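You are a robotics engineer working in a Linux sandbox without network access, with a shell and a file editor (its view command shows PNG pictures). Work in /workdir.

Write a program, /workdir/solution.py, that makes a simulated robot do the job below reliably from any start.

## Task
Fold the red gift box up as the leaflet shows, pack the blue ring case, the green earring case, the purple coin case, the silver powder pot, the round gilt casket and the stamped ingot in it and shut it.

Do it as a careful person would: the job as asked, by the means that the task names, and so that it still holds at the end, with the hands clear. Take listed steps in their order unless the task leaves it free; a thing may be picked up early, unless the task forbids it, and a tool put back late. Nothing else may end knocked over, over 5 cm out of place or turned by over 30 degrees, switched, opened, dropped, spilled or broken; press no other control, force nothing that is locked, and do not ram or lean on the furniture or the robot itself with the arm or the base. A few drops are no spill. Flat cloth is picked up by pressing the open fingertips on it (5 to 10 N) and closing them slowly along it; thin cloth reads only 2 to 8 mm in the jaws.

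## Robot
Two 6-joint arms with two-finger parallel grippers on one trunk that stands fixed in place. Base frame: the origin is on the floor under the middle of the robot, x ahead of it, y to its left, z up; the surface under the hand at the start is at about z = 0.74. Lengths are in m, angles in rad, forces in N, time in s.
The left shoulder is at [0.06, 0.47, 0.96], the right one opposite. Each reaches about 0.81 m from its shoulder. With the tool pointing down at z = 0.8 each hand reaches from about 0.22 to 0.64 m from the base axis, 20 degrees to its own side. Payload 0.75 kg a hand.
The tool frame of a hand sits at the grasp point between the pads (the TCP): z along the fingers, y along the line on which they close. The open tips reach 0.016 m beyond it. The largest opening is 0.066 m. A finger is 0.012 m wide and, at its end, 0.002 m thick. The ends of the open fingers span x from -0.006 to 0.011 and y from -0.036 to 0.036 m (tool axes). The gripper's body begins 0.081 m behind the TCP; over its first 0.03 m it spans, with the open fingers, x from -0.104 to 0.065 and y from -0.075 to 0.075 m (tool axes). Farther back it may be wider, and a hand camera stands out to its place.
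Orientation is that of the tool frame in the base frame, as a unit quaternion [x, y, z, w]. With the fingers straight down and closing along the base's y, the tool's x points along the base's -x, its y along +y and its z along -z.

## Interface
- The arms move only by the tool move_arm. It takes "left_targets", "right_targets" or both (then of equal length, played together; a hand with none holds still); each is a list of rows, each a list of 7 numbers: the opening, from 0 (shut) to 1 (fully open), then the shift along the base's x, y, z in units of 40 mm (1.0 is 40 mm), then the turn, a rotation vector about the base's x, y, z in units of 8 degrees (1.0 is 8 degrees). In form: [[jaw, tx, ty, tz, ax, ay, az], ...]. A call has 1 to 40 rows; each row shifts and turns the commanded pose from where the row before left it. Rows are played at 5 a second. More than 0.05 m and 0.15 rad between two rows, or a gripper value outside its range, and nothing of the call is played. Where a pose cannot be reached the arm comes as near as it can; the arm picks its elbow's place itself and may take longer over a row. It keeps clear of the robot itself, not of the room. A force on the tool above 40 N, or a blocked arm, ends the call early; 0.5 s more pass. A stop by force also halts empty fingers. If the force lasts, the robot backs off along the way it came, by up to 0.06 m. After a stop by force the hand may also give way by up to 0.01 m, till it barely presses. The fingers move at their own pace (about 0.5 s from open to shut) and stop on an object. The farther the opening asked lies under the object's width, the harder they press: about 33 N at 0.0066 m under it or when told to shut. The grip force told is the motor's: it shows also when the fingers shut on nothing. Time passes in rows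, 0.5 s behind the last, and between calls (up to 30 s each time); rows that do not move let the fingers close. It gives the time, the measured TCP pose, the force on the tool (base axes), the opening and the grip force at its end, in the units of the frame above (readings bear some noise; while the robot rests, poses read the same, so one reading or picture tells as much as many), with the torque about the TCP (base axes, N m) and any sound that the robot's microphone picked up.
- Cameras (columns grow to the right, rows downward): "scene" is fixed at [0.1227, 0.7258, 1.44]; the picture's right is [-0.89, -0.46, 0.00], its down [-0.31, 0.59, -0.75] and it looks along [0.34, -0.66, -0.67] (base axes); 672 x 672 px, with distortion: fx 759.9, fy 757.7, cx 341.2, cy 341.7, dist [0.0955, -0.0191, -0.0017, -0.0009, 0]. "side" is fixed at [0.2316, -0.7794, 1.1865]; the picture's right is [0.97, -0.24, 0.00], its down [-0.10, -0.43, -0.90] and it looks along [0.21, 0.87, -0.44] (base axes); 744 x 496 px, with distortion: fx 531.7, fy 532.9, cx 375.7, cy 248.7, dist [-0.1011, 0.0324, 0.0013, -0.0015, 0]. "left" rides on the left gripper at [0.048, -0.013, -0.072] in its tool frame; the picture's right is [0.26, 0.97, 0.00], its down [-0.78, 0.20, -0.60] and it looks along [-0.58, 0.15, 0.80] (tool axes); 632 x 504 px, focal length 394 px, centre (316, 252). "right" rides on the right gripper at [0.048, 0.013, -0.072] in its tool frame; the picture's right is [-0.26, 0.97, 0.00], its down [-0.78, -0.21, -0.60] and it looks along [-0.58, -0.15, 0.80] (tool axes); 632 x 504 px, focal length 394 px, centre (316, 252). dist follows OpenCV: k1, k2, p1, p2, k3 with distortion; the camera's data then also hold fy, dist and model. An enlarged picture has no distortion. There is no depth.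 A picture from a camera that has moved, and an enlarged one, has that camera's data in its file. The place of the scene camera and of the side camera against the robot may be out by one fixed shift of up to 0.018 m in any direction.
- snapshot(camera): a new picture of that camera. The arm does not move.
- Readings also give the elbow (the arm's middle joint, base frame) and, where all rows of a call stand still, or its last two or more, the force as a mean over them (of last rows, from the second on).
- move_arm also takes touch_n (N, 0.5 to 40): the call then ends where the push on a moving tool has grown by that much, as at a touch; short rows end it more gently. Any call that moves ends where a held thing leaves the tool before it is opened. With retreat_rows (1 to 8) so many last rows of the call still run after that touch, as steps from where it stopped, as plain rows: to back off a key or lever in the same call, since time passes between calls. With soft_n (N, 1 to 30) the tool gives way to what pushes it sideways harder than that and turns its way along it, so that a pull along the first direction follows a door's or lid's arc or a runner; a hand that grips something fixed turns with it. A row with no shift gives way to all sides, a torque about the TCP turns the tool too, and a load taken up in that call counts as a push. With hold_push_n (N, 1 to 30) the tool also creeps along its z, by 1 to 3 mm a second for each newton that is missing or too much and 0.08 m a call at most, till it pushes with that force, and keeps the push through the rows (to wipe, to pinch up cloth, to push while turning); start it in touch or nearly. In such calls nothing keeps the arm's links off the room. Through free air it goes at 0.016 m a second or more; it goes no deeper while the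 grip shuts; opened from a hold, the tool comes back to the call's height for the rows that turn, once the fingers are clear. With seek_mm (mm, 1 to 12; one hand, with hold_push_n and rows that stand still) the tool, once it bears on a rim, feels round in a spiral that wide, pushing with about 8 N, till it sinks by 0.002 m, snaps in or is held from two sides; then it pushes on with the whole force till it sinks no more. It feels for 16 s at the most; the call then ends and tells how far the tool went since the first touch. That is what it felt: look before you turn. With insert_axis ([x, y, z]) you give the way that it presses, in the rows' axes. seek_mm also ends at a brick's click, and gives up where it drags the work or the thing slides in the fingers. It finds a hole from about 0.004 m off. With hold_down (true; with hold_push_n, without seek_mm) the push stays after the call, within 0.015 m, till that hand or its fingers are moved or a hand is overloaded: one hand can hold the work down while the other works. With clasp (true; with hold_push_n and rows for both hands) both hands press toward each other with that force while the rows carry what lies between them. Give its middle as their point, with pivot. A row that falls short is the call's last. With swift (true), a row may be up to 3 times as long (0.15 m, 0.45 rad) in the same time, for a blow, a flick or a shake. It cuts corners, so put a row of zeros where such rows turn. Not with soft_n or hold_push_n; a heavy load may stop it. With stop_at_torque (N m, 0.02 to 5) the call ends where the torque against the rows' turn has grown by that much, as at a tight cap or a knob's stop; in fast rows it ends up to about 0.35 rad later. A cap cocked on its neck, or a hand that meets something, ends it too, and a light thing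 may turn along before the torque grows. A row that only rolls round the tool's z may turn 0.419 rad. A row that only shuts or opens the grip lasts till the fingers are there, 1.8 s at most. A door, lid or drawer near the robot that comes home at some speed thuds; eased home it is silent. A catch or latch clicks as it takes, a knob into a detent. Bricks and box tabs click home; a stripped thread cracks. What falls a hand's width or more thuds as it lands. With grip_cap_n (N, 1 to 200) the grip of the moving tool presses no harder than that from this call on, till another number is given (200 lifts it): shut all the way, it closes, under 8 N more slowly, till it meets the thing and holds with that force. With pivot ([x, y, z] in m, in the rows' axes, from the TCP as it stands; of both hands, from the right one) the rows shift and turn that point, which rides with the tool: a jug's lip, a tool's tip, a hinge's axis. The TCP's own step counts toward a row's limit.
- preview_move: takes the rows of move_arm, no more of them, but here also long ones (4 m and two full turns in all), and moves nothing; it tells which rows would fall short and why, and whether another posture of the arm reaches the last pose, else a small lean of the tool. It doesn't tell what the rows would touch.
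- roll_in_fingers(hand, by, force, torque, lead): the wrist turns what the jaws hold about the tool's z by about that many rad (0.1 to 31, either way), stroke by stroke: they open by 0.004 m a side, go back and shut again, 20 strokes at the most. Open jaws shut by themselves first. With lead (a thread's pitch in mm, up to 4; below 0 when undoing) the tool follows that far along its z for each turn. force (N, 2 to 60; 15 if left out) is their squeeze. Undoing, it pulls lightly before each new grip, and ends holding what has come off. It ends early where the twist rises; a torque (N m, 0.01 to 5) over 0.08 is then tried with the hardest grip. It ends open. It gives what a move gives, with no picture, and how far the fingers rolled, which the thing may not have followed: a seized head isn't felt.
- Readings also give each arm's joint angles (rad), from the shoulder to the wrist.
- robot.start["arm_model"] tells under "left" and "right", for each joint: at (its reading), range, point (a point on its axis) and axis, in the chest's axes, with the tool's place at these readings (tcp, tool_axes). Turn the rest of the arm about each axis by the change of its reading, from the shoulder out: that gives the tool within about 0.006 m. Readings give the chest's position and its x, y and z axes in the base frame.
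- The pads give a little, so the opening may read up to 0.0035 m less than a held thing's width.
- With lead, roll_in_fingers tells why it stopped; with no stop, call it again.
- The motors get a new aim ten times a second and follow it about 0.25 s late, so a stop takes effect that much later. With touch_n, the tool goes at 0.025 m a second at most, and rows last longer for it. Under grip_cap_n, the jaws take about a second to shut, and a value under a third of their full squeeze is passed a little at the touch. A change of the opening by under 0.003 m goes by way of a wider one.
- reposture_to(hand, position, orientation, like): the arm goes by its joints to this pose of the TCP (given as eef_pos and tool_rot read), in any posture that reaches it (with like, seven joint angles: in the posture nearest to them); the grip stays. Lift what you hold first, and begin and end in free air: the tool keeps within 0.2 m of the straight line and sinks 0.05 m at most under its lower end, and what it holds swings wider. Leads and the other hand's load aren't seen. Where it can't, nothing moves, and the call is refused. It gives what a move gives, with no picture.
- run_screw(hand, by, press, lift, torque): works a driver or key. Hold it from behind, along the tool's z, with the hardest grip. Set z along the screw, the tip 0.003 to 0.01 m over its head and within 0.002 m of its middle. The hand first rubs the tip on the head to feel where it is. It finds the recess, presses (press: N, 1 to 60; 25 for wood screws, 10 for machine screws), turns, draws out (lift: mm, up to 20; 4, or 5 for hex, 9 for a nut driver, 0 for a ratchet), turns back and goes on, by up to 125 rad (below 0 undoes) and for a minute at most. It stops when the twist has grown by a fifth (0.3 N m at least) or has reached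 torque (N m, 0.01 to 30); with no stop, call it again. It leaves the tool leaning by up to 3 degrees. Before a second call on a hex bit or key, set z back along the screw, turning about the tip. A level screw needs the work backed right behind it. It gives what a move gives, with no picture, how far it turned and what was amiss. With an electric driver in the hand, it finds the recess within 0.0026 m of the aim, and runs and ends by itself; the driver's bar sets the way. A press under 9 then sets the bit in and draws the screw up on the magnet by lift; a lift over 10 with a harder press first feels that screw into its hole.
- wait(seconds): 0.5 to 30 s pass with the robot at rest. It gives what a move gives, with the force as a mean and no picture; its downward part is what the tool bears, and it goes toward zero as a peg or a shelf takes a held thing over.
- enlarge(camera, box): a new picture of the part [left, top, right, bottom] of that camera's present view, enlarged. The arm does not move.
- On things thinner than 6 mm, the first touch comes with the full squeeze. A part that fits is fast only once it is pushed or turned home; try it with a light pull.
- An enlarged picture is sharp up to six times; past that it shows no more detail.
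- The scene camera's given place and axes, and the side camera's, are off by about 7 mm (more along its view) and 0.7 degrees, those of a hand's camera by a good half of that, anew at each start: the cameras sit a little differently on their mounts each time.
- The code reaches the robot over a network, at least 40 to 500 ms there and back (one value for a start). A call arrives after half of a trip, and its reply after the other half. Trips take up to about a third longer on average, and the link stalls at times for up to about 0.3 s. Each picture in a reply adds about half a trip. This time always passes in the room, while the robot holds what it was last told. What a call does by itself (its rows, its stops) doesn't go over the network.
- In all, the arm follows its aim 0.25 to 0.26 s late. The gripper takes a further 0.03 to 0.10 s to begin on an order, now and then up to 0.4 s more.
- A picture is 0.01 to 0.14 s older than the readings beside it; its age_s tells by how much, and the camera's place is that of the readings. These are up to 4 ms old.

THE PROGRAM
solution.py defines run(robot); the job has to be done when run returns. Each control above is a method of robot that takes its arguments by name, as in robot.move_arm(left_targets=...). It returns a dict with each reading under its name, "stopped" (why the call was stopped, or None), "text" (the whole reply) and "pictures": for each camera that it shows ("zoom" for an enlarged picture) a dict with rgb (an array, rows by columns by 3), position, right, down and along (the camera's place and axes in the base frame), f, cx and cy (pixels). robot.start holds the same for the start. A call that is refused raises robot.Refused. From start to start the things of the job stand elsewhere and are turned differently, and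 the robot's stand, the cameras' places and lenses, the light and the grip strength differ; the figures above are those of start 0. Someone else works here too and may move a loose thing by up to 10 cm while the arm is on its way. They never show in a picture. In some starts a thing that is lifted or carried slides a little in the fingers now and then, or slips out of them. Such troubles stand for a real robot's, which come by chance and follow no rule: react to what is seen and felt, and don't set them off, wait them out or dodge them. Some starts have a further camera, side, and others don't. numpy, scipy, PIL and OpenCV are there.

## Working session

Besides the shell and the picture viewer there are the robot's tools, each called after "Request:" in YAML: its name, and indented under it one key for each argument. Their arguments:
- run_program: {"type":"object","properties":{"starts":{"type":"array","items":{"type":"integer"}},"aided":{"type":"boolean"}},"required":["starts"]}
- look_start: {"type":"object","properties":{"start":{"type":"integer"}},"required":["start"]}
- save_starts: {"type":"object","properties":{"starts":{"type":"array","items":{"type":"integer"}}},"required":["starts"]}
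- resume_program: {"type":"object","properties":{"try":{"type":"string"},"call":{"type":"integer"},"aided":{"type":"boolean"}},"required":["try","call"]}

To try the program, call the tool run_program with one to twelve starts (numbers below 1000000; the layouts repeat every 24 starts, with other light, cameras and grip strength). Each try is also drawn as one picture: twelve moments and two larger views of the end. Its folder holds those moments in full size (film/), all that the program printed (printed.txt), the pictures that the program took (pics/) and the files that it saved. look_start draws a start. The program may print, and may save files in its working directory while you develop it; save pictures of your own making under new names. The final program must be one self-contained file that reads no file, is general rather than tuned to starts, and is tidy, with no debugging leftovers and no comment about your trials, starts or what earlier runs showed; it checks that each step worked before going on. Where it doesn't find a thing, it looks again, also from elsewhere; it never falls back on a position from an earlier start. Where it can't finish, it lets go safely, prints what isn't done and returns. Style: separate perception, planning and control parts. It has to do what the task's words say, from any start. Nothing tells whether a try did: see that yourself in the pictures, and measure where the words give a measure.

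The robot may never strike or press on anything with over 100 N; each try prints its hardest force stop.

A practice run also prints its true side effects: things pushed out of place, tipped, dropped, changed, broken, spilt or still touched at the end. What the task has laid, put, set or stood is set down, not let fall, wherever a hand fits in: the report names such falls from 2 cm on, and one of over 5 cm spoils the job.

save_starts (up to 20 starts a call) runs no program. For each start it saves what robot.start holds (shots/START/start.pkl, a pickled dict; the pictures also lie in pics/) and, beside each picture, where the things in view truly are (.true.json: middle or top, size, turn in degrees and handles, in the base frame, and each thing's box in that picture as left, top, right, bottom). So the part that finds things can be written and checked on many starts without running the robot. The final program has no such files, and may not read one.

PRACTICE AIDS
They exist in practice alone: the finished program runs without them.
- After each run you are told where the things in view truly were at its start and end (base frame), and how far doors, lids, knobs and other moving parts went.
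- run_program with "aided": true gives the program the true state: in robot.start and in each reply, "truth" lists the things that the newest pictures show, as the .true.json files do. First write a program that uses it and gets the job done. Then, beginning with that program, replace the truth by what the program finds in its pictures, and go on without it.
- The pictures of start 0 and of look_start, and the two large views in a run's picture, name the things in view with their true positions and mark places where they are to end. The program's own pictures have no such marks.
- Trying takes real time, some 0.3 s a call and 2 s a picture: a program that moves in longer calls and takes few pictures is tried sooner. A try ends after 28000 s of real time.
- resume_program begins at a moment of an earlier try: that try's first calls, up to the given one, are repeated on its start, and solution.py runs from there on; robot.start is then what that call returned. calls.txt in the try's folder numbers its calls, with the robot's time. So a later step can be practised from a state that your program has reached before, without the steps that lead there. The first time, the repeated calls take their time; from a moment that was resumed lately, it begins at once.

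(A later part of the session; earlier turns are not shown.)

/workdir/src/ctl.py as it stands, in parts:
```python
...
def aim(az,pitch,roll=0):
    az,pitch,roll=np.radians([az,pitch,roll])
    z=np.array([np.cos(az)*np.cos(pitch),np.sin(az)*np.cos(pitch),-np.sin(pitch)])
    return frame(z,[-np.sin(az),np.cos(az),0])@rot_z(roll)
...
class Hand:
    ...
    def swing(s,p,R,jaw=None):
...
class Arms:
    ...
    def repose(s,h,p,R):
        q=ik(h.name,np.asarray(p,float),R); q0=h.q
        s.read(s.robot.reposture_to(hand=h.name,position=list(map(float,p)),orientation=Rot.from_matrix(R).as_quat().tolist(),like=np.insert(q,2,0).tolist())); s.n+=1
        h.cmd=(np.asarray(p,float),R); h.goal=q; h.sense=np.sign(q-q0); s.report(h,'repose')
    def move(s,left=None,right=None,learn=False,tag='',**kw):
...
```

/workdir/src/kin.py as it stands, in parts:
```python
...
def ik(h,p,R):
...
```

```bash
cd /workdir; for f in runs/009*/log.txt; do grep -v repose $f | tr -s ' ' | paste -s -d' ' | sed 's/ #/\n#/g' | cut -c1-190; done
```

```text
V 1
#4 l e [-1.1 -3.3 0.4] [-0.4 -0.1 -0.3] F [-4.7 4.3 2.3] o 0.0
#4 r e [-0.7 -0.2 -0.3] [ 0.1 0.1 -0. ] F [ 2.3 -0.2 3.4] o 0.0661
#5 l e [-2.1 -1.1 0.1] [-0.2 -0.2 -0.4] F [ 1.1 -1.5 3.1] o 0.0
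#5 r e [-1. 0.8 0.5] [ 0.2 -0.2 0.4] F [-4.8 -3.7 4. ] o 0.0661
#6 l e [-0. 0. 0.] [ 0. 0. -0.] F [-2.9 3.9 3.6] o 0.0  TEXT stopped in row 8 (right hand): the force on the tool passed its limit at 50 N (the readings are from after the stop); the command
#6 r e [ 0. -0. 0.] [-0. -0. -0.] F [-2.2 -3.9 4.3] o 0.0659  TEXT stopped in row 8 (right hand): the force on the tool passed its limit at 50 N (the readings are from after the stop); the c
#8 r e [ 1.5 -1.7 0.3] [ 0. 0.1 -0.1] F [-1.8 -3.3 3.1] o 0.0658  -143 0 [-114.5 -143.9 8.1]  {} [([0.479, 0.0, 0.742], -5.0, 0)]
#9 r e [4.5 2. 6.4] [ 0.4 -1. -0.1] F [-4.1 -4.7 3.7] o 0.0659  -133 0 [-111.3 -129.6 14.1]  {} [([0.479, 0.0, 0.742], -5.0, 0)]
#10 r e [3.8 2.1 6.5] [ 0.5 -0.9 -0.1] F [-4.8 -4.7 3.3] o 0.0659  -124 0 [-112. -120.5 14.2]  {} [([0.479, 0.0, 0.742], -5.0, 0)]
#11 r e [-1.4 9.7 9.3] [ 1.2 -0.7 0.6] F [-4.6 -4.6 4. ] o 0.0659  -120 0 [-118. -109.1 16.8]  {} [([0.479, 0.0, 0.742], -5.0, 0)]
#13 r e [-2.1 9.6 7.8] [ 1.2 -0.4 0.5] F [ 1.2 -0.4 -7.5] o 0.0659  -119 3 [-118.9 -108.3 18.3]  {} [([0.479, 0.0, 0.742], -5.0, 0)]
#14 r e [-1.9 9.5 8.2] [ 1.2 -0.3 0.5] F [-0.7 -0.4 -6.9] o 0.0659  -118 6 [-118.7 -107.3 21.7]  {} [([0.479, 0.0, 0.742], -5.0, 0)]
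#15 r e [-1.7 10. 8.5] [ 1.2 -0.3 0.5] F [ 0.6 -0.7 -7.3] o 0.0659  -117 10 [-118.6 -105.8 26. ]  {} [([0.479, 0.0, 0.742], -5.0, 0)]
#16 r e [-1.3 10. 8. ] [ 1.1 -0.4 0.5] F [-0.3 -0.6 -6.8] o 0.0659  -114 16 [-118.2 -102.8 31.5]  {} [([0.479, 0.0, 0.742], -5.0, 0)]
#17 r e [-1.5 9.4 9.1] [ 1.2 -0.4 0.5] F [ 1. -0.3 -6.2] o 0.0659  -108 24 [-118.2 -97.3 40.6]  {} [([0.479, 0.0, 0.742], -5.0, 0)]
#19 r e [2.4 4.1 6.2] [ 0.9 -0.4 0.1] F [ 0.5 -0.1 -7.1] o 0.0659  -95 35 [-113.9 -89.5 48.8]  {} [([0.479, 0.0, 0.742], -5.0, 0)]
#20 r e [1.9 1.7 4.8] [ 0.7 -0.7 0.1] F [ 6.1 5.3 -5.8] o 0.0659  -130 35 [-113.9 -127. 47.4]  {} [([0.479, 0.0, 0.741], -5.0, 0)]
#21 r e [3.5 2.7 6.9] [ 0.7 -1. 0.1] F [-5.6 -3.7 5.3] o 0.0659  -130 15 [-112.2 -125.8 29.5]  {} [([0.479, 0.0, 0.741], -5.0, 0)]
#22 r e [3.7 2.2 6.9] [ 0.3 -1. 0.1] F [-5. -5.2 3.2] o 0.0659  -90 20 [-112. -86.5 34.6]  {} [([0.479, 0.0, 0.741], -5.0, 0)]
#23 r e [3.4 2. 7.3] [ 0.6 -0.7 0.1] F [-4.4 -6.7 3.6] o 0.0659  -66 30 [-112.5 -62.6 44.9]  {} [([0.479, 0.0, 0.741], -5.0, 0)]
#25 r e [3.1 1.7 5. ] [ 0.5 -0.8 0. ] F [ 6.6 6.5 -6.4] o 0.0659  -125 30 [-112.7 -122. 42.7]  {} [([0.479, 0.0, 0.741], -5.0, 0)]
V 2
#4 l e [-0.7 -1.7 0.2] [-0.1 -0.1 -0.1] F [-4.1 4.5 3.3] o 0.0004
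#4 r e [-0. 1.2 1.3] [ 0.3 -0. -0. ] F [-6.7 -8.2 1.7] o 0.066
#5 l e [-1.7 -0.8 -0.3] [ 0. -0. -0.1] F [ 1.4 -2.1 4.3] o 0.0004
#5 r e [-1. -0.9 0.5] [-0.2 0.1 -0. ] F [ 0.3 -0.2 3.8] o 0.066
#6 l e [ 1.5 -3.3 4.9] [-0.2 -0.2 -0.4] F [-3. 4.1 18.9] o 0.0004
#6 r e [-1.2 1. 4.9] [ 0.4 0.1 -0.2] F [-6.8 -9.7 14.3] o 0.066 [-116.3 -143.8 -1.4]  {} [([0.48, 0.034, 0.741], 2.0, 0)]
#8 r e [2.6 2.2 4.5] [ 0.4 -0.3 0.2] F [-3.2 -3.3 -1.7] o 0.066  -143 0 [-112.1 -140.7 2.8]  {} [([0.48, 0.034, 0.741], 2.0, 0)]
#9 r e [ 2.3 -3.6 0.1] [ 0.1 0.1 -0.2] F [ -7.9 -12.1 4.5] o 0.066  -133 0 [-112.9 -136.6 -1.4]  {} [([0.48, 0.034, 0.742], 2.0, 0)]
#10 r e [ 4.2 -11.9 -0.2] [-0.8 0.7 -1.4] F [-13.9 -22.3 13.6] o 0.066  -124 0 [-112.3 -136.3 -1.2]  {} [([0.48, 0.034, 0.742], 2.0, 0)]
#11 r e [ 7.2 -15.5 -0.3] [-1.1 1.5 -2.6] F [-11.5 -27.3 17.7] o 0.0661  -120 0 [-110.3 -136.1 -1.2]  {} [([0.481, 0.036, 0.742], 2.0, 0)]
#13 r e [ 8.2 -15.8 -3.3] [-0.8 1.3 -2.2] F [ -3. -18.2 -0.9] o 0.0661  -119 3 [-109.1 -135.4 -1.3]  {} [([0.481, 0.037, 0.742], 3.0, 0)]
#14 r e [ 9.3 -16.5 -6.2] [-0.7 1.1 -2. ] F [ -4. -20.4 -3.6] o 0.0661  -118 6 [-107.8 -135.1 -1.3]  {} [([0.482, 0.039, 0.742], 3.0, 0)]
#15 r e [ 9.7 -17.3 -8.3] [-1. 1.2 -2. ] F [ -2.5 -18.7 -5.5] o 0.0661  -117 10 [-107.6 -135. 0.7]  {'left front ear': 2.1} [([0.482, 0.039, 0.741], 3.0, 0)]
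#16 r e [ 10.8 -19.7 -11.3] [-1.3 1.4 -2.2] F [ -2.4 -19.8 -6.1] o 0.0661  -114 16 [-106.7 -134.5 3.9]  {'left front ear': 5.2} [([0.483, 0.04, 0.741], 3.0, 0)]
#17 r e [ 14.6 -23.8 -12.1] [-1.8 1.4 -2.5] F [ -2.7 -21. -5. ] o 0.0661  -108 24 [-103.2 -132.9 11.4]  {'left front ear': 12.4} [([0.484, 0.042, 0.741], 4.0, 0)]
#19 r e [ 24.1 -29.8 -8.2] [-1.6 0.8 -3.2] F [ -7.9 -24.4 5.7] o 0.0661  -95 35 [ -94. -126.3 26.3]  {'left front ear': 27.6, 'left back ear': 0.8} [([0.487, 0.049, 0.741], 7.0, 0)]
#20 r e [-0. -0.8 -2.7] [ 0.3 0.3 -0. ] F [ 8.9 10.1 -5.3] o 0.066  -130 35 [-115.1 -130.6 30.7]  {'left back ear': 1.0, 'left front ear': 11.2} [([0.487, 0.049, 0.741], 6.0, 0)]
#21 r e [ 0.7 -1.9 -0.7] [ 0.1 0.1 -0.2] F [-0.9 -1.3 3.9] o 0.066  -130 15 [-114.5 -131.9 12.8]  {'left front ear': 11.2, 'left back ear': 1.0} [([0.487, 0.049, 0.741], 6.0, 0)]
#22 r e [ 35.1 -37.2 -2.8] [-2.3 -0.4 -2.8] F [ -7.8 -29.6 7.9] o 0.0661  -90 20 [ -82.7 -129.4 17.1]  {'left front ear': 16.4, 'left back ear': 1.0} [([0.487, 0.049, 0.741], 6.0, 0)]
#23 r e [-2.8 2.5 1.6] [ 0.1 -0.4 0.5] F [ -7.4 -10.7 2.4] o 0.066  -66 30 [-117.2 -63.4 30.1]  {'left back ear': 1.2, 'left front ear': 12.6} [([0.487, 0.049, 0.741], 6.0, 0)]
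#25 r e [-0.1 -0.5 -2.8] [ 0.3 0.2 -0. ] F [ 9.1 10.1 -5. ] o 0.066  -125 30 [-115.2 -125.3 25.6]  {'left back ear': 1.2, 'left front ear': 12.6} [([0.487, 0.049, 0.741], 6.0, 0)]
V 4
#4 l e [-0.9 -2.4 2.2] [-0.3 -0.1 -0.2] F [-3.5 6.2 2.8] o 0.0002
#4 r e [-0.1 -0.3 0.7] [-0.1 -0. -0.2] F [-7.2 -3.4 1.9] o 0.0661
#5 l e [-1.6 -0.8 0.8] [-0. -0.1 -0.3] F [-0.3 -0.5 4.5] o 0.0002
#5 r e [-0.9 -0.4 -0.2] [ 0.1 -0.1 0.1] F [2.6 1.3 3.7] o 0.0661
#6 l e [ 1.5 -3. 7. ] [-0.7 -0.2 0.2] F [-1.8 1.3 21.3] o 0.0002
#6 r e [ 0. -0.4 7. ] [ 0.1 0.8 -1.8] F [-10.6 -8.2 18.5] o 0.0655 [-116.3 -145.2 0.8]  {'left back ear': 0.6} [([0.474, -0.033, 0.742], 22.0, 0)]
#8 r e [-0. 1.1 1.6] [-0.1 0.1 -0. ] F [-2. -0.7 -4.1] o 0.0659  -143 0 [-114.7 -142. 2.4]  {'left back ear': 0.9} [([0.474, -0.033, 0.742], 22.0, 0)]
#9 r e [0.8 0.3 0.8] [ 0.2 0. -0.1] F [-6.6 -4.9 3.6] o 0.0659  -133 0 [-114.2 -132.9 1.5]  {'left back ear': 0.9} [([0.474, -0.033, 0.742], 22.0, 0)]
#10 r e [ 3.2 -2. 0.4] [-0. 0.3 -0.8] F [-4.7 -5. 3.1] o 0.0659  -124 0 [-113.3 -127.1 1.2]  {'left back ear': 0.9} [([0.474, -0.033, 0.742], 22.0, 0)]
#11 r e [ 5.7 -4.7 0.8] [ 0.2 0.5 -2.1] F [ 0.7 -11.2 3.1] o 0.0659  -120 0 [-112.6 -126.3 1.4]  {'left back ear': 0.9} [([0.474, -0.033, 0.742], 22.0, 0)]
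#13 r e [ 6. -5.6 -0.3] [ 0.3 0.6 -2.2] F [ 3.6 -7.8 -7.2] o 0.0659  -119 3 [-112.8 -126.2 3.3]  {'left front ear': 1.5, 'left back ear': 0.9} [([0.474, -0.033, 0.742], 22.0, 0)]
#14 r e [ 6.5 -6.3 -0.1] [ 0.3 0.7 -2.5] F [ 6. -8.8 -5.9] o 0.0659  -118 6 [-112.7 -126.1 6.5]  {'left front ear': 4.6, 'left back ear': 0.9} [([0.474, -0.033, 0.742], 22.0, 0)]
#15 r e [ 7.5 -6.5 0.2] [ 0.5 0.8 -2.6] F [ 3.6 -7.5 -5.2] o 0.0659  -117 10 [-111.9 -125.5 10.7]  {'left front ear': 7.2, 'left back ear': 0.9} [([0.474, -0.033, 0.742], 22.0, 0)]
#16 r e [-14.1 16.7 0.8] [0.9 1.3 0.8] F [-0.5 0.5 -6.1] o 0.0659  -114 16 [-121.9 -92.5 17. ]  {'left back ear': 0.9} [([0.474, -0.033, 0.742], 22.0, 0)]
#17 r e [-12. 15.5 1.8] [1.2 1.2 0.3] F [ 1.2 1.1 -6.1] o 0.0659  -108 24 [-120.6 -88.3 25.9]  {'left back ear': 0.9} [([0.474, -0.033, 0.742], 22.0, 0)]
#19 r e [-3.7 5.5 -0.3] [0.4 0.8 0.1] F [ 0.2 -0.9 -6.1] o 0.0659  -95 35 [-116.6 -88.2 35.2]  {'left back ear': 0.9} [([0.474, -0.033, 0.742], 22.0, 0)]
#20 r e [-0.8 -0.1 -1.1] [0. 0.2 0.2] F [ 9. 6.6 -5.9] o 0.0659  -130 35 [-115.7 -129.7 34.7]  {'left back ear': 0.9} [([0.474, -0.033, 0.742], 22.0, 0)]
#21 r e [-0.8 -0.1 0.4] [0. 0.2 0. ] F [0.6 0.3 3.1] o 0.0659  -130 15 [-115.8 -129.7 16.2]  {'left back ear': 0.9} [([0.474, -0.033, 0.742], 22.0, 0)]
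#22 r e [-0.1 0.5 0.6] [-0.1 0.2 -0.1] F [-7.9 -5.3 3. ] o 0.0659  -90 20 [-115. -89.5 21.4]  {'left back ear': 0.9} [([0.474, -0.033, 0.742], 22.0, 0)]
#23 r e [-2.2 0.4 -1. ] [-0.4 0.1 0.1] F [ 0.9 -0.1 -6.7] o 0.0659  -66 30 [-117. -65. 30.]  {'left back ear': 0.9} [([0.474, -0.033, 0.742], 22.0, 0)]
#25 r e [-0.8 0.8 -2.9] [-0.1 0.4 0. ] F [ 8.5 5.7 -6.5] o 0.0659  -125 30 [-115.6 -124. 27.9]  {'left back ear': 0.9} [([0.474, -0.033, 0.742], 22.0, 0)]
V 3
#4 l e [-1.2 -2.7 1. ] [-0.4 0. -0.1] F [-4. 4.6 2.9] o 0.0001
#4 r e [0.6 1.6 2.2] [ 0.4 -0.4 -0.2] F [-2.4 -3.2 3.2] o 0.0001
#5 l e [-1.9 -0.8 -1. ] [-0.2 0.1 -0.2] F [ 0.1 -0.8 3.8] o 0.0001
#5 r e [-1.4 0.4 -0.3] [-0. 0.1 0.2] F [ 1. -0.2 4.2] o 0.0001
#6 l e [ 3.7 -5.4 10.1] [-0.8 -0.9 -0.4] F [-2.5 2.2 23.4] o 0.0001
#6 r e [1. 2.1 7.3] [ 0.3 0.1 -0.1] F [-10.4 -12.5 21.5] o 0.0001 [-114.3 -142.8 1.3]  {} [([0.488, 0.006, 0.742], -6.0, 0)]
#8 r e [2. 0.4 1. ] [-0.1 -0.2 -0.2] F [-1. -1. -5.2] o 0.0001  -143 0 [-113. -142.4 2.3]  {'left back ear': 1.2} [([0.488, 0.006, 0.742], -6.0, 0)]
#9 r e [ 1.5 -0.1 0.3] [ 0.1 -0.3 -0.2] F [-5.5 -5.8 3.5] o 0.0001  -133 0 [-113.4 -132.9 1.6]  {'left back ear': 1.3} [([0.488, 0.006, 0.742], -6.0, 0)]
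#10 r e [ 1.3 -0.4 1.1] [ 0.2 -0.2 -0.1] F [-6.4 -6.6 3. ] o 0.0001  -124 0 [-113.6 -124.2 2.4]  {'left back ear': 1.3} [([0.488, 0.006, 0.742], -6.0, 0)]
#11 r e [1.9 1.7 2.7] [ 0.4 0.2 -1. ] F [-6.4 -8.5 4.6] o 0.0001  -120 0 [-113.3 -118. 4. ]  {'left back ear': 1.3} [([0.488, 0.006, 0.742], -6.0, 0)]
#13 r e [-4.9 9.6 1.6] [ 1. 0.2 -0.4] F [-0.2 -0.9 -6.5] o 0.0001  -119 3 [-120.9 -109.7 5.9]  {'left back ear': 1.3} [([0.488, 0.006, 0.742], -6.0, 0)]
#14 r e [-3.8 9.4 2. ] [ 0.9 -0.1 -0.5] F [ 0.4 -0.1 -7.2] o 0.0001  -118 6 [-119.8 -108.8 9.3]  {'left back ear': 1.3} [([0.488, 0.006, 0.742], -6.0, 0)]
#15 r e [-3.9 8.5 1.7] [ 0.9 -0.1 -0.5] F [ 0.1 0. -6.9] o 0.0001  -117 10 [-119.8 -108.7 13. ]  {'left back ear': 1.3} [([0.488, 0.006, 0.742], -6.0, 0)]
#16 r e [-3.7 8.9 2.2] [ 0.9 0.1 -0.6] F [ 0.1 -0.6 -6.9] o 0.0001  -114 16 [-119.7 -105.3 19.5]  {'left back ear': 1.3} [([0.488, 0.006, 0.742], -6.0, 0)]
#17 r e [-4.1 9.8 2. ] [ 1.1 -0.1 -0.1] F [ 0.7 0.4 -7.2] o 0.0001  -108 24 [-120.1 -98.4 27.4]  {'left back ear': 1.3} [([0.488, 0.006, 0.742], -6.0, 0)]
#19 r e [-1.2 2.9 0.1] [ 0.8 0. -0.3] F [-2.9 -4. -1.5] o 0.0001  -95 35 [-116.5 -92. 36.4]  {'left back ear': 1.3} [([0.488, 0.006, 0.742], -6.0, 0)]
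#20 r e [ 0.3 -0.3 -1.4] [ 0.2 0.3 -0.2] F [ 7.5 7.2 -4.8] o 0.0001  -130 35 [-114.7 -130.2 34.9]  {'left back ear': 1.3} [([0.488, 0.006, 0.742], -6.0, 0)]
#21 r e [ 0.8 -1.1 -1. ] [ 0.1 -0.1 -0. ] F [1. 0.1 3.4] o 0.0001  -130 15 [-114. -130.9 15.3]  {'left back ear': 1.3} [([0.488, 0.006, 0.742], -6.0, 0)]
#22 r e [1.5 0.7 0.8] [ 0.1 0.1 -0.1] F [-6.7 -7.1 1.9] o 0.0001  -90 20 [-113.6 -89.2 22.1]  {'left back ear': 1.3} [([0.488, 0.006, 0.742], -6.0, 0)]
#23 r e [ 5.3 -4.6 -0.3] [-0.1 -0. -0.3] F [ -7. -12.2 2.4] o 0.0001  -66 30 [-109.2 -70.1 31. ]  {'left back ear': 1.3} [([0.488, 0.006, 0.742], -6.0, 0)]
#25 r e [ 0.2 -0.2 -1.2] [ 0.1 0.3 -0.2] F [ 7.4 7.1 -5.3] o 0.0001  -125 30 [-114.8 -125.2 30.1]  {'left back ear': 1.3} [([0.488, 0.006, 0.742], -6.0, 0)]
```

```bash
cd /workdir
cat > e6.py <<'E'
def run(robot):
    A=Arms(robot); L,Rr=A.left,A.right
    rng=np.random.default_rng(int(L.p[0]*1e4))
    A.repose(L,[0.33,0.4,0.97],aim(-10,80)); A.repose(Rr,[0.33,-0.4,0.97],aim(10,80))
    B,RB,yaw=A.box()
    for h,s in((L,1),(Rr,-1)):
        for k in range(16):
            while True:
                R=aim(-50*s+rng.uniform(-45,45),rng.uniform(50,95),rng.uniform(-100,100))
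                al=R@[-0.58,0.15*s,0.8]
                if al[2]>-0.55: continue
                p=B(rng.uniform(-70,70),rng.uniform(-90,40) if s<0 else rng.uniform(20,190),0)-al*rng.uniform(0.17,0.3)-R@[0.048,-0.013*s,-0.072]
                q=ik(h.name,p,R)
                if q is None or q[4]<0.35 or abs(q[3])>1.5 or abs(q[5])>2.6 or p[2]<0.81 or p[0]>0.55 or (p-R[:,2]*0.2)[0]<0.25: continue
                break
            A.move(**{h.name:h.swing(p,R,jaw=1 if k%4 else 0.3)},tag='free')
            r=robot.snapshot(camera=h.name)
            with open('snaps.jsonl','a') as f: f.write(json.dumps(dict(h=h.name,q=h.q.tolist(),sense=h.sense.tolist(),o=h.opening,pos=r['pictures'][h.name]['position'].tolist()))+'\n')
        A.move(**{h.name:h.swing(np.array([0.33,0.4*s,0.97]),aim(-10*s,80))},tag='free')
E
cat src/kin.py src/ctl.py src/dev.py e6.py > solution.py
```

```text
(no output)
```

Request:
run_program:
  starts: [10,17,15]
  aided: true

```text
start 10: the program ran to its end; ended at 117 s after 68 calls; force stops 0; side effects: none; picture: runs/010_start10/film.png
truly, at the start (base frame, m): red gift box middle [0.429, -0.106, 0.741], turned -8.0 degrees; blue ring case middle [0.502, 0.432, 0.75], turned 41.0 degrees; red gift box inside top [0.43, -0.104, 0.743], turned -8.0 degrees; green earring case middle [0.588, 0.188, 0.749], turned 24.0 degrees; purple coin case middle [0.424, -0.429, 0.748], turned 115.0 degrees; silver powder pot middle [0.426, 0.251, 0.75], turned -160.0 degrees; round gilt casket middle [0.608, -0.276, 0.75], turned -162.0 degrees; stamped ingot middle [0.428, -0.325, 0.748], turned -6.0 degrees; red gift box left lid wing middle [0.348, 0.091, 0.741], turned to 0.0 degrees (shut 90.0, open 0.0); red gift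 box inner wall middle [0.408, -0.251, 0.741], turned to -0.0 degrees (shut 90.0, open 0.0); red gift box wall top middle [0.412, -0.225, 0.741], turned to -0.0 degrees (shut 90.0, open 0.0); red gift box front wall middle [0.416, -0.198, 0.741], turned to -0.0 degrees (shut 90.0, open 0.0); red gift box left back ear middle [0.324, 0.003, 0.741], turned to 0.0 degrees (shut 90.0, open 0.0); red gift box lid middle [0.456, 0.072, 0.741], turned to -0.0 degrees (shut 90.0, open 0.0); red gift box right front ear middle [0.534, -0.218, 0.741], turned to -0.0 degrees (shut 90.0, open 0.0); red gift box lid flap middle [0.468, 0.154, 0.741], turned to 0.0 degrees (shut 90.0, open 0.0)
truly, at the end (base frame, m): red gift box middle [0.429, -0.106, 0.741], turned -8.0 degrees; blue ring case middle [0.502, 0.432, 0.75], turned 41.0 degrees; red gift box inside top [0.43, -0.104, 0.743], turned -8.0 degrees; green earring case middle [0.588, 0.188, 0.749], turned 24.0 degrees; purple coin case middle [0.424, -0.429, 0.748], turned 115.0 degrees; silver powder pot middle [0.426, 0.251, 0.75], turned -160.0 degrees; round gilt casket middle [0.608, -0.276, 0.75], turned -162.0 degrees; stamped ingot middle [0.428, -0.325, 0.748], turned -6.0 degrees; red gift box inner wall middle [0.408, -0.251, 0.741], turned to -0.0 degrees (shut 90.0, open 0.0); red gift box wall top middle [0.412, -0.225, 0.741], turned to -0.0 degrees (shut 90.0, open 0.0); red gift box front wall middle [0.416, -0.198, 0.741], turned to -0.0 degrees (shut 90.0, open 0.0); red gift box left front ear middle [0.297, -0.183, 0.741], turned to -0.0 degrees (shut 90.0, open 0.0); red gift box right front ear middle [0.534, -0.218, 0.741], turned to -0.0 degrees (shut 90.0, open 0.0); red gift box lid flap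 middle [0.468, 0.154, 0.741], turned to 0.0 degrees (shut 90.0, open 0.0); wooden cloth tray middle [0.455, -0.655, 0.75], turned 0.0 degrees; red gift box left lid wing middle [0.348, 0.091, 0.741], turned to 0.0 degrees (shut 90.0, open 0.0)
truly, parts that move: red gift box left lid wing turns from 90 (shut) to 0 (open) degrees: 0 at the start, 0 to 0 on the way, 0 at the end; red gift box inner wall turns from 90 (shut) to 0 (open) degrees: -0 at the start, -0 to -0 on the way, -0 at the end; red gift box wall top turns from 90 (shut) to 0 (open) degrees: -0 at the start, -0 to -0 on the way, -0 at the end; red gift box front wall turns from 90 (shut) to 0 (open) degrees: -0 at the start, -0 to -0 on the way, -0 at the end; red gift box left back ear turns from 90 (shut) to 0 (open) degrees: 0 at the start, 0 to 0 on the way, 0 at the end; red gift box lid turns from 90 (shut) to 0 (open) degrees: -0 at the start, -0 to -0 on the way, -0 at the end; red gift box right front ear turns from 90 (shut) to 0 (open) degrees: -0 at the start, -0 to -0 on the way, -0 at the end; red gift box lid flap turns from 90 (shut) to 0 (open) degrees: 0 at the start, 0 to 0 on the way, 0 at the end

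start 17: the program ran to its end; ended at 123 s after 68 calls; force stops 0; side effects: none; picture: runs/010_start17/film.png
truly, at the start (base frame, m): red gift box middle [0.425, -0.102, 0.741], turned -8.0 degrees; blue ring case middle [0.431, 0.284, 0.75], turned 10.0 degrees; red gift box inside top [0.425, -0.1, 0.743], turned -8.0 degrees; green earring case middle [0.482, 0.399, 0.749], turned 10.0 degrees; purple coin case middle [0.339, -0.318, 0.748], turned -168.0 degrees; silver powder pot middle [0.527, 0.249, 0.75], turned -57.0 degrees; round gilt casket middle [0.405, -0.377, 0.75], turned 22.0 degrees; stamped ingot middle [0.481, -0.408, 0.748], turned 6.0 degrees; red gift box left lid wing middle [0.343, 0.095, 0.741], turned to 0.0 degrees (shut 90.0, open 0.0); red gift box left back ear middle [0.32, 0.007, 0.741], turned to 0.0 degrees (shut 90.0, open 0.0); red gift box lid middle [0.452, 0.076, 0.741], turned to -0.0 degrees (shut 90.0, open 0.0); red gift box lid flap middle [0.464, 0.158, 0.741], turned to 0.0 degrees (shut 90.0, open 0.0); red gift box inner wall middle [0.404, -0.247, 0.741], turned to -0.0 degrees (shut 90.0, open 0.0); red gift box wall top middle [0.408, -0.22, 0.741], turned to -0.0 degrees (shut 90.0, open 0.0); red gift box front wall middle [0.412, -0.194, 0.741], turned to -0.0 degrees (shut 90.0, open 0.0); red gift box left front ear middle [0.293, -0.178, 0.741], turned to -0.0 degrees (shut 90.0, open 0.0)
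truly, at the end (base frame, m): red gift box middle [0.425, -0.102, 0.741], turned -8.0 degrees; blue ring case middle [0.431, 0.284, 0.75], turned 10.0 degrees; red gift box inside top [0.425, -0.1, 0.743], turned -8.0 degrees; green earring case middle [0.482, 0.399, 0.749], turned 10.0 degrees; purple coin case middle [0.339, -0.318, 0.748], turned -168.0 degrees; silver powder pot middle [0.527, 0.249, 0.75], turned -57.0 degrees; round gilt casket middle [0.405, -0.377, 0.75], turned 22.0 degrees; stamped ingot middle [0.481, -0.408, 0.748], turned 6.0 degrees; red gift box inner wall middle [0.404, -0.247, 0.741], turned to -0.0 degrees (shut 90.0, open 0.0); red gift box wall top middle [0.408, -0.22, 0.741], turned to -0.0 degrees (shut 90.0, open 0.0); red gift box front wall middle [0.412, -0.194, 0.741], turned to -0.0 degrees (shut 90.0, open 0.0); red gift box left front ear middle [0.293, -0.178, 0.741], turned to -0.0 degrees (shut 90.0, open 0.0); red gift box right front ear middle [0.53, -0.214, 0.741], turned to -0.0 degrees (shut 90.0, open 0.0); red gift box lid flap middle [0.464, 0.158, 0.741], turned to 0.0 degrees (shut 90.0, open 0.0); red gift box left lid wing middle [0.343, 0.095, 0.741], turned to 0.0 degrees (shut 90.0, open 0.0); red gift box left side middle [0.306, -0.085, 0.741], turned to 0.0 degrees (shut 90.0, open 0.0)
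truly, parts that move: red gift box left lid wing turns from 90 (shut) to 0 (open) degrees: 0 at the start, 0 to 0 on the way, 0 at the end; red gift box left back ear turns from 90 (shut) to 0 (open) degrees: 0 at the start, 0 to 0 on the way, 0 at the end; red gift box lid turns from 90 (shut) to 0 (open) degrees: -0 at the start, -0 to -0 on the way, -0 at the end; red gift box lid flap turns from 90 (shut) to 0 (open) degrees: 0 at the start, 0 to 0 on the way, 0 at the end; red gift box inner wall turns from 90 (shut) to 0 (open) degrees: -0 at the start, -0 to -0 on the way, -0 at the end; red gift box wall top turns from 90 (shut) to 0 (open) degrees: -0 at the start, -0 to -0 on the way, -0 at the end; red gift box front wall turns from 90 (shut) to 0 (open) degrees: -0 at the start, -0 to -0 on the way, -0 at the end; red gift box left front ear turns from 90 (shut) to 0 (open) degrees: -0 at the start, -0 to -0 on the way, -0 at the end

start 15: the program ran to its end; ended at 138 s after 68 calls; force stops 0; side effects: none; picture: runs/010_start15/film.png
truly, at the start (base frame, m): red gift box middle [0.455, -0.056, 0.741], turned 7.0 degrees; blue ring case middle [0.408, 0.312, 0.75], turned -145.0 degrees; red gift box inside top [0.455, -0.054, 0.743], turned 7.0 degrees; green earring case middle [0.582, 0.318, 0.749], turned 104.0 degrees; purple coin case middle [0.587, -0.371, 0.748], turned -107.0 degrees; silver powder pot middle [0.501, 0.351, 0.75], turned -116.0 degrees; round gilt casket middle [0.34, -0.392, 0.75], turned -68.0 degrees; stamped ingot middle [0.43, -0.294, 0.748], turned -88.0 degrees; red gift box left front ear middle [0.347, -0.165, 0.741], turned to -0.0 degrees (shut 90.0, open 0.0); red gift box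 left side middle [0.336, -0.071, 0.741], turned to 0.0 degrees (shut 90.0, open 0.0); red gift box front wall middle [0.466, -0.148, 0.741], turned to -0.0 degrees (shut 90.0, open 0.0); red gift box wall top middle [0.47, -0.175, 0.741], turned to -0.0 degrees (shut 90.0, open 0.0); red gift box left back ear middle [0.324, 0.021, 0.741], turned to 0.0 degrees (shut 90.0, open 0.0); red gift box inner wall middle [0.473, -0.201, 0.741], turned to -0.0 degrees (shut 90.0, open 0.0); red gift box left lid wing middle [0.323, 0.112, 0.741], turned to 0.0 degrees (shut 90.0, open 0.0); red gift box back wall middle [0.443, 0.036, 0.741], turned to -0.0 degrees (shut 90.0, open 0.0)
truly, at the end (base frame, m): red gift box middle [0.455, -0.056, 0.741], turned 7.0 degrees; blue ring case middle [0.408, 0.312, 0.75], turned -145.0 degrees; red gift box inside top [0.455, -0.054, 0.743], turned 7.0 degrees; green earring case middle [0.582, 0.318, 0.749], turned 104.0 degrees; purple coin case middle [0.587, -0.371, 0.748], turned -107.0 degrees; silver powder pot middle [0.501, 0.351, 0.75], turned -116.0 degrees; round gilt casket middle [0.34, -0.392, 0.75], turned -68.0 degrees; stamped ingot middle [0.43, -0.294, 0.748], turned -88.0 degrees; red gift box lid flap middle [0.422, 0.205, 0.741], turned to 0.0 degrees (shut 90.0, open 0.0); red gift box left front ear middle [0.347, -0.165, 0.741], turned to -0.0 degrees (shut 90.0, open 0.0); red gift box inner wall middle [0.473, -0.201, 0.741], turned to -0.0 degrees (shut 90.0, open 0.0); red gift box wall top middle [0.47, -0.175, 0.741], turned to -0.0 degrees (shut 90.0, open 0.0); wooden cloth tray middle [0.455, -0.655, 0.75], turned 0.0 degrees; red gift box front wall middle [0.466, -0.148, 0.741], turned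 to -0.0 degrees (shut 90.0, open 0.0); red gift box left lid wing middle [0.323, 0.112, 0.741], turned to 0.0 degrees (shut 90.0, open 0.0); red gift box lid middle [0.432, 0.123, 0.741], turned to -0.0 degrees (shut 90.0, open 0.0)
truly, parts that move: red gift box left front ear turns from 90 (shut) to 0 (open) degrees: -0 at the start, -0 to -0 on the way, -0 at the end; red gift box left side turns from 90 (shut) to 0 (open) degrees: 0 at the start, 0 to 0 on the way, 0 at the end; red gift box front wall turns from 90 (shut) to 0 (open) degrees: -0 at the start, -0 to -0 on the way, -0 at the end; red gift box wall top turns from 90 (shut) to 0 (open) degrees: -0 at the start, -0 to -0 on the way, -0 at the end; red gift box left back ear turns from 90 (shut) to 0 (open) degrees: 0 at the start, 0 to 0 on the way, 0 at the end; red gift box inner wall turns from 90 (shut) to 0 (open) degrees: -0 at the start, -0 to -0 on the way, -0 at the end; red gift box left lid wing turns from 90 (shut) to 0 (open) degrees: 0 at the start, 0 to 0 on the way, 0 at the end; red gift box back wall turns from 90 (shut) to 0 (open) degrees: -0 at the start, -0 to -0 on the way, -0 at the end
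```

```bash
cd /workdir; ls; wc -l src/*.py; ls runs
```

```text
e1.py
e2.py
e3.py
e4.py
e5.py
e6.py
exlib.py
fitarm.py
fitfr.py
kin.py
last.sh
mz.py
pics
runs
shots
solution.py
src
start0
tmp
util.py
  75 src/ctl.py
  24 src/dev.py
  23 src/kin.py
 122 total
003_start0
004_start1
005_start1
006_start15
007_start1
007_start4
008_start1
008_start6
009_start1
009_start11
009_start12
009_start22
010_start10
010_start15
010_start17
```

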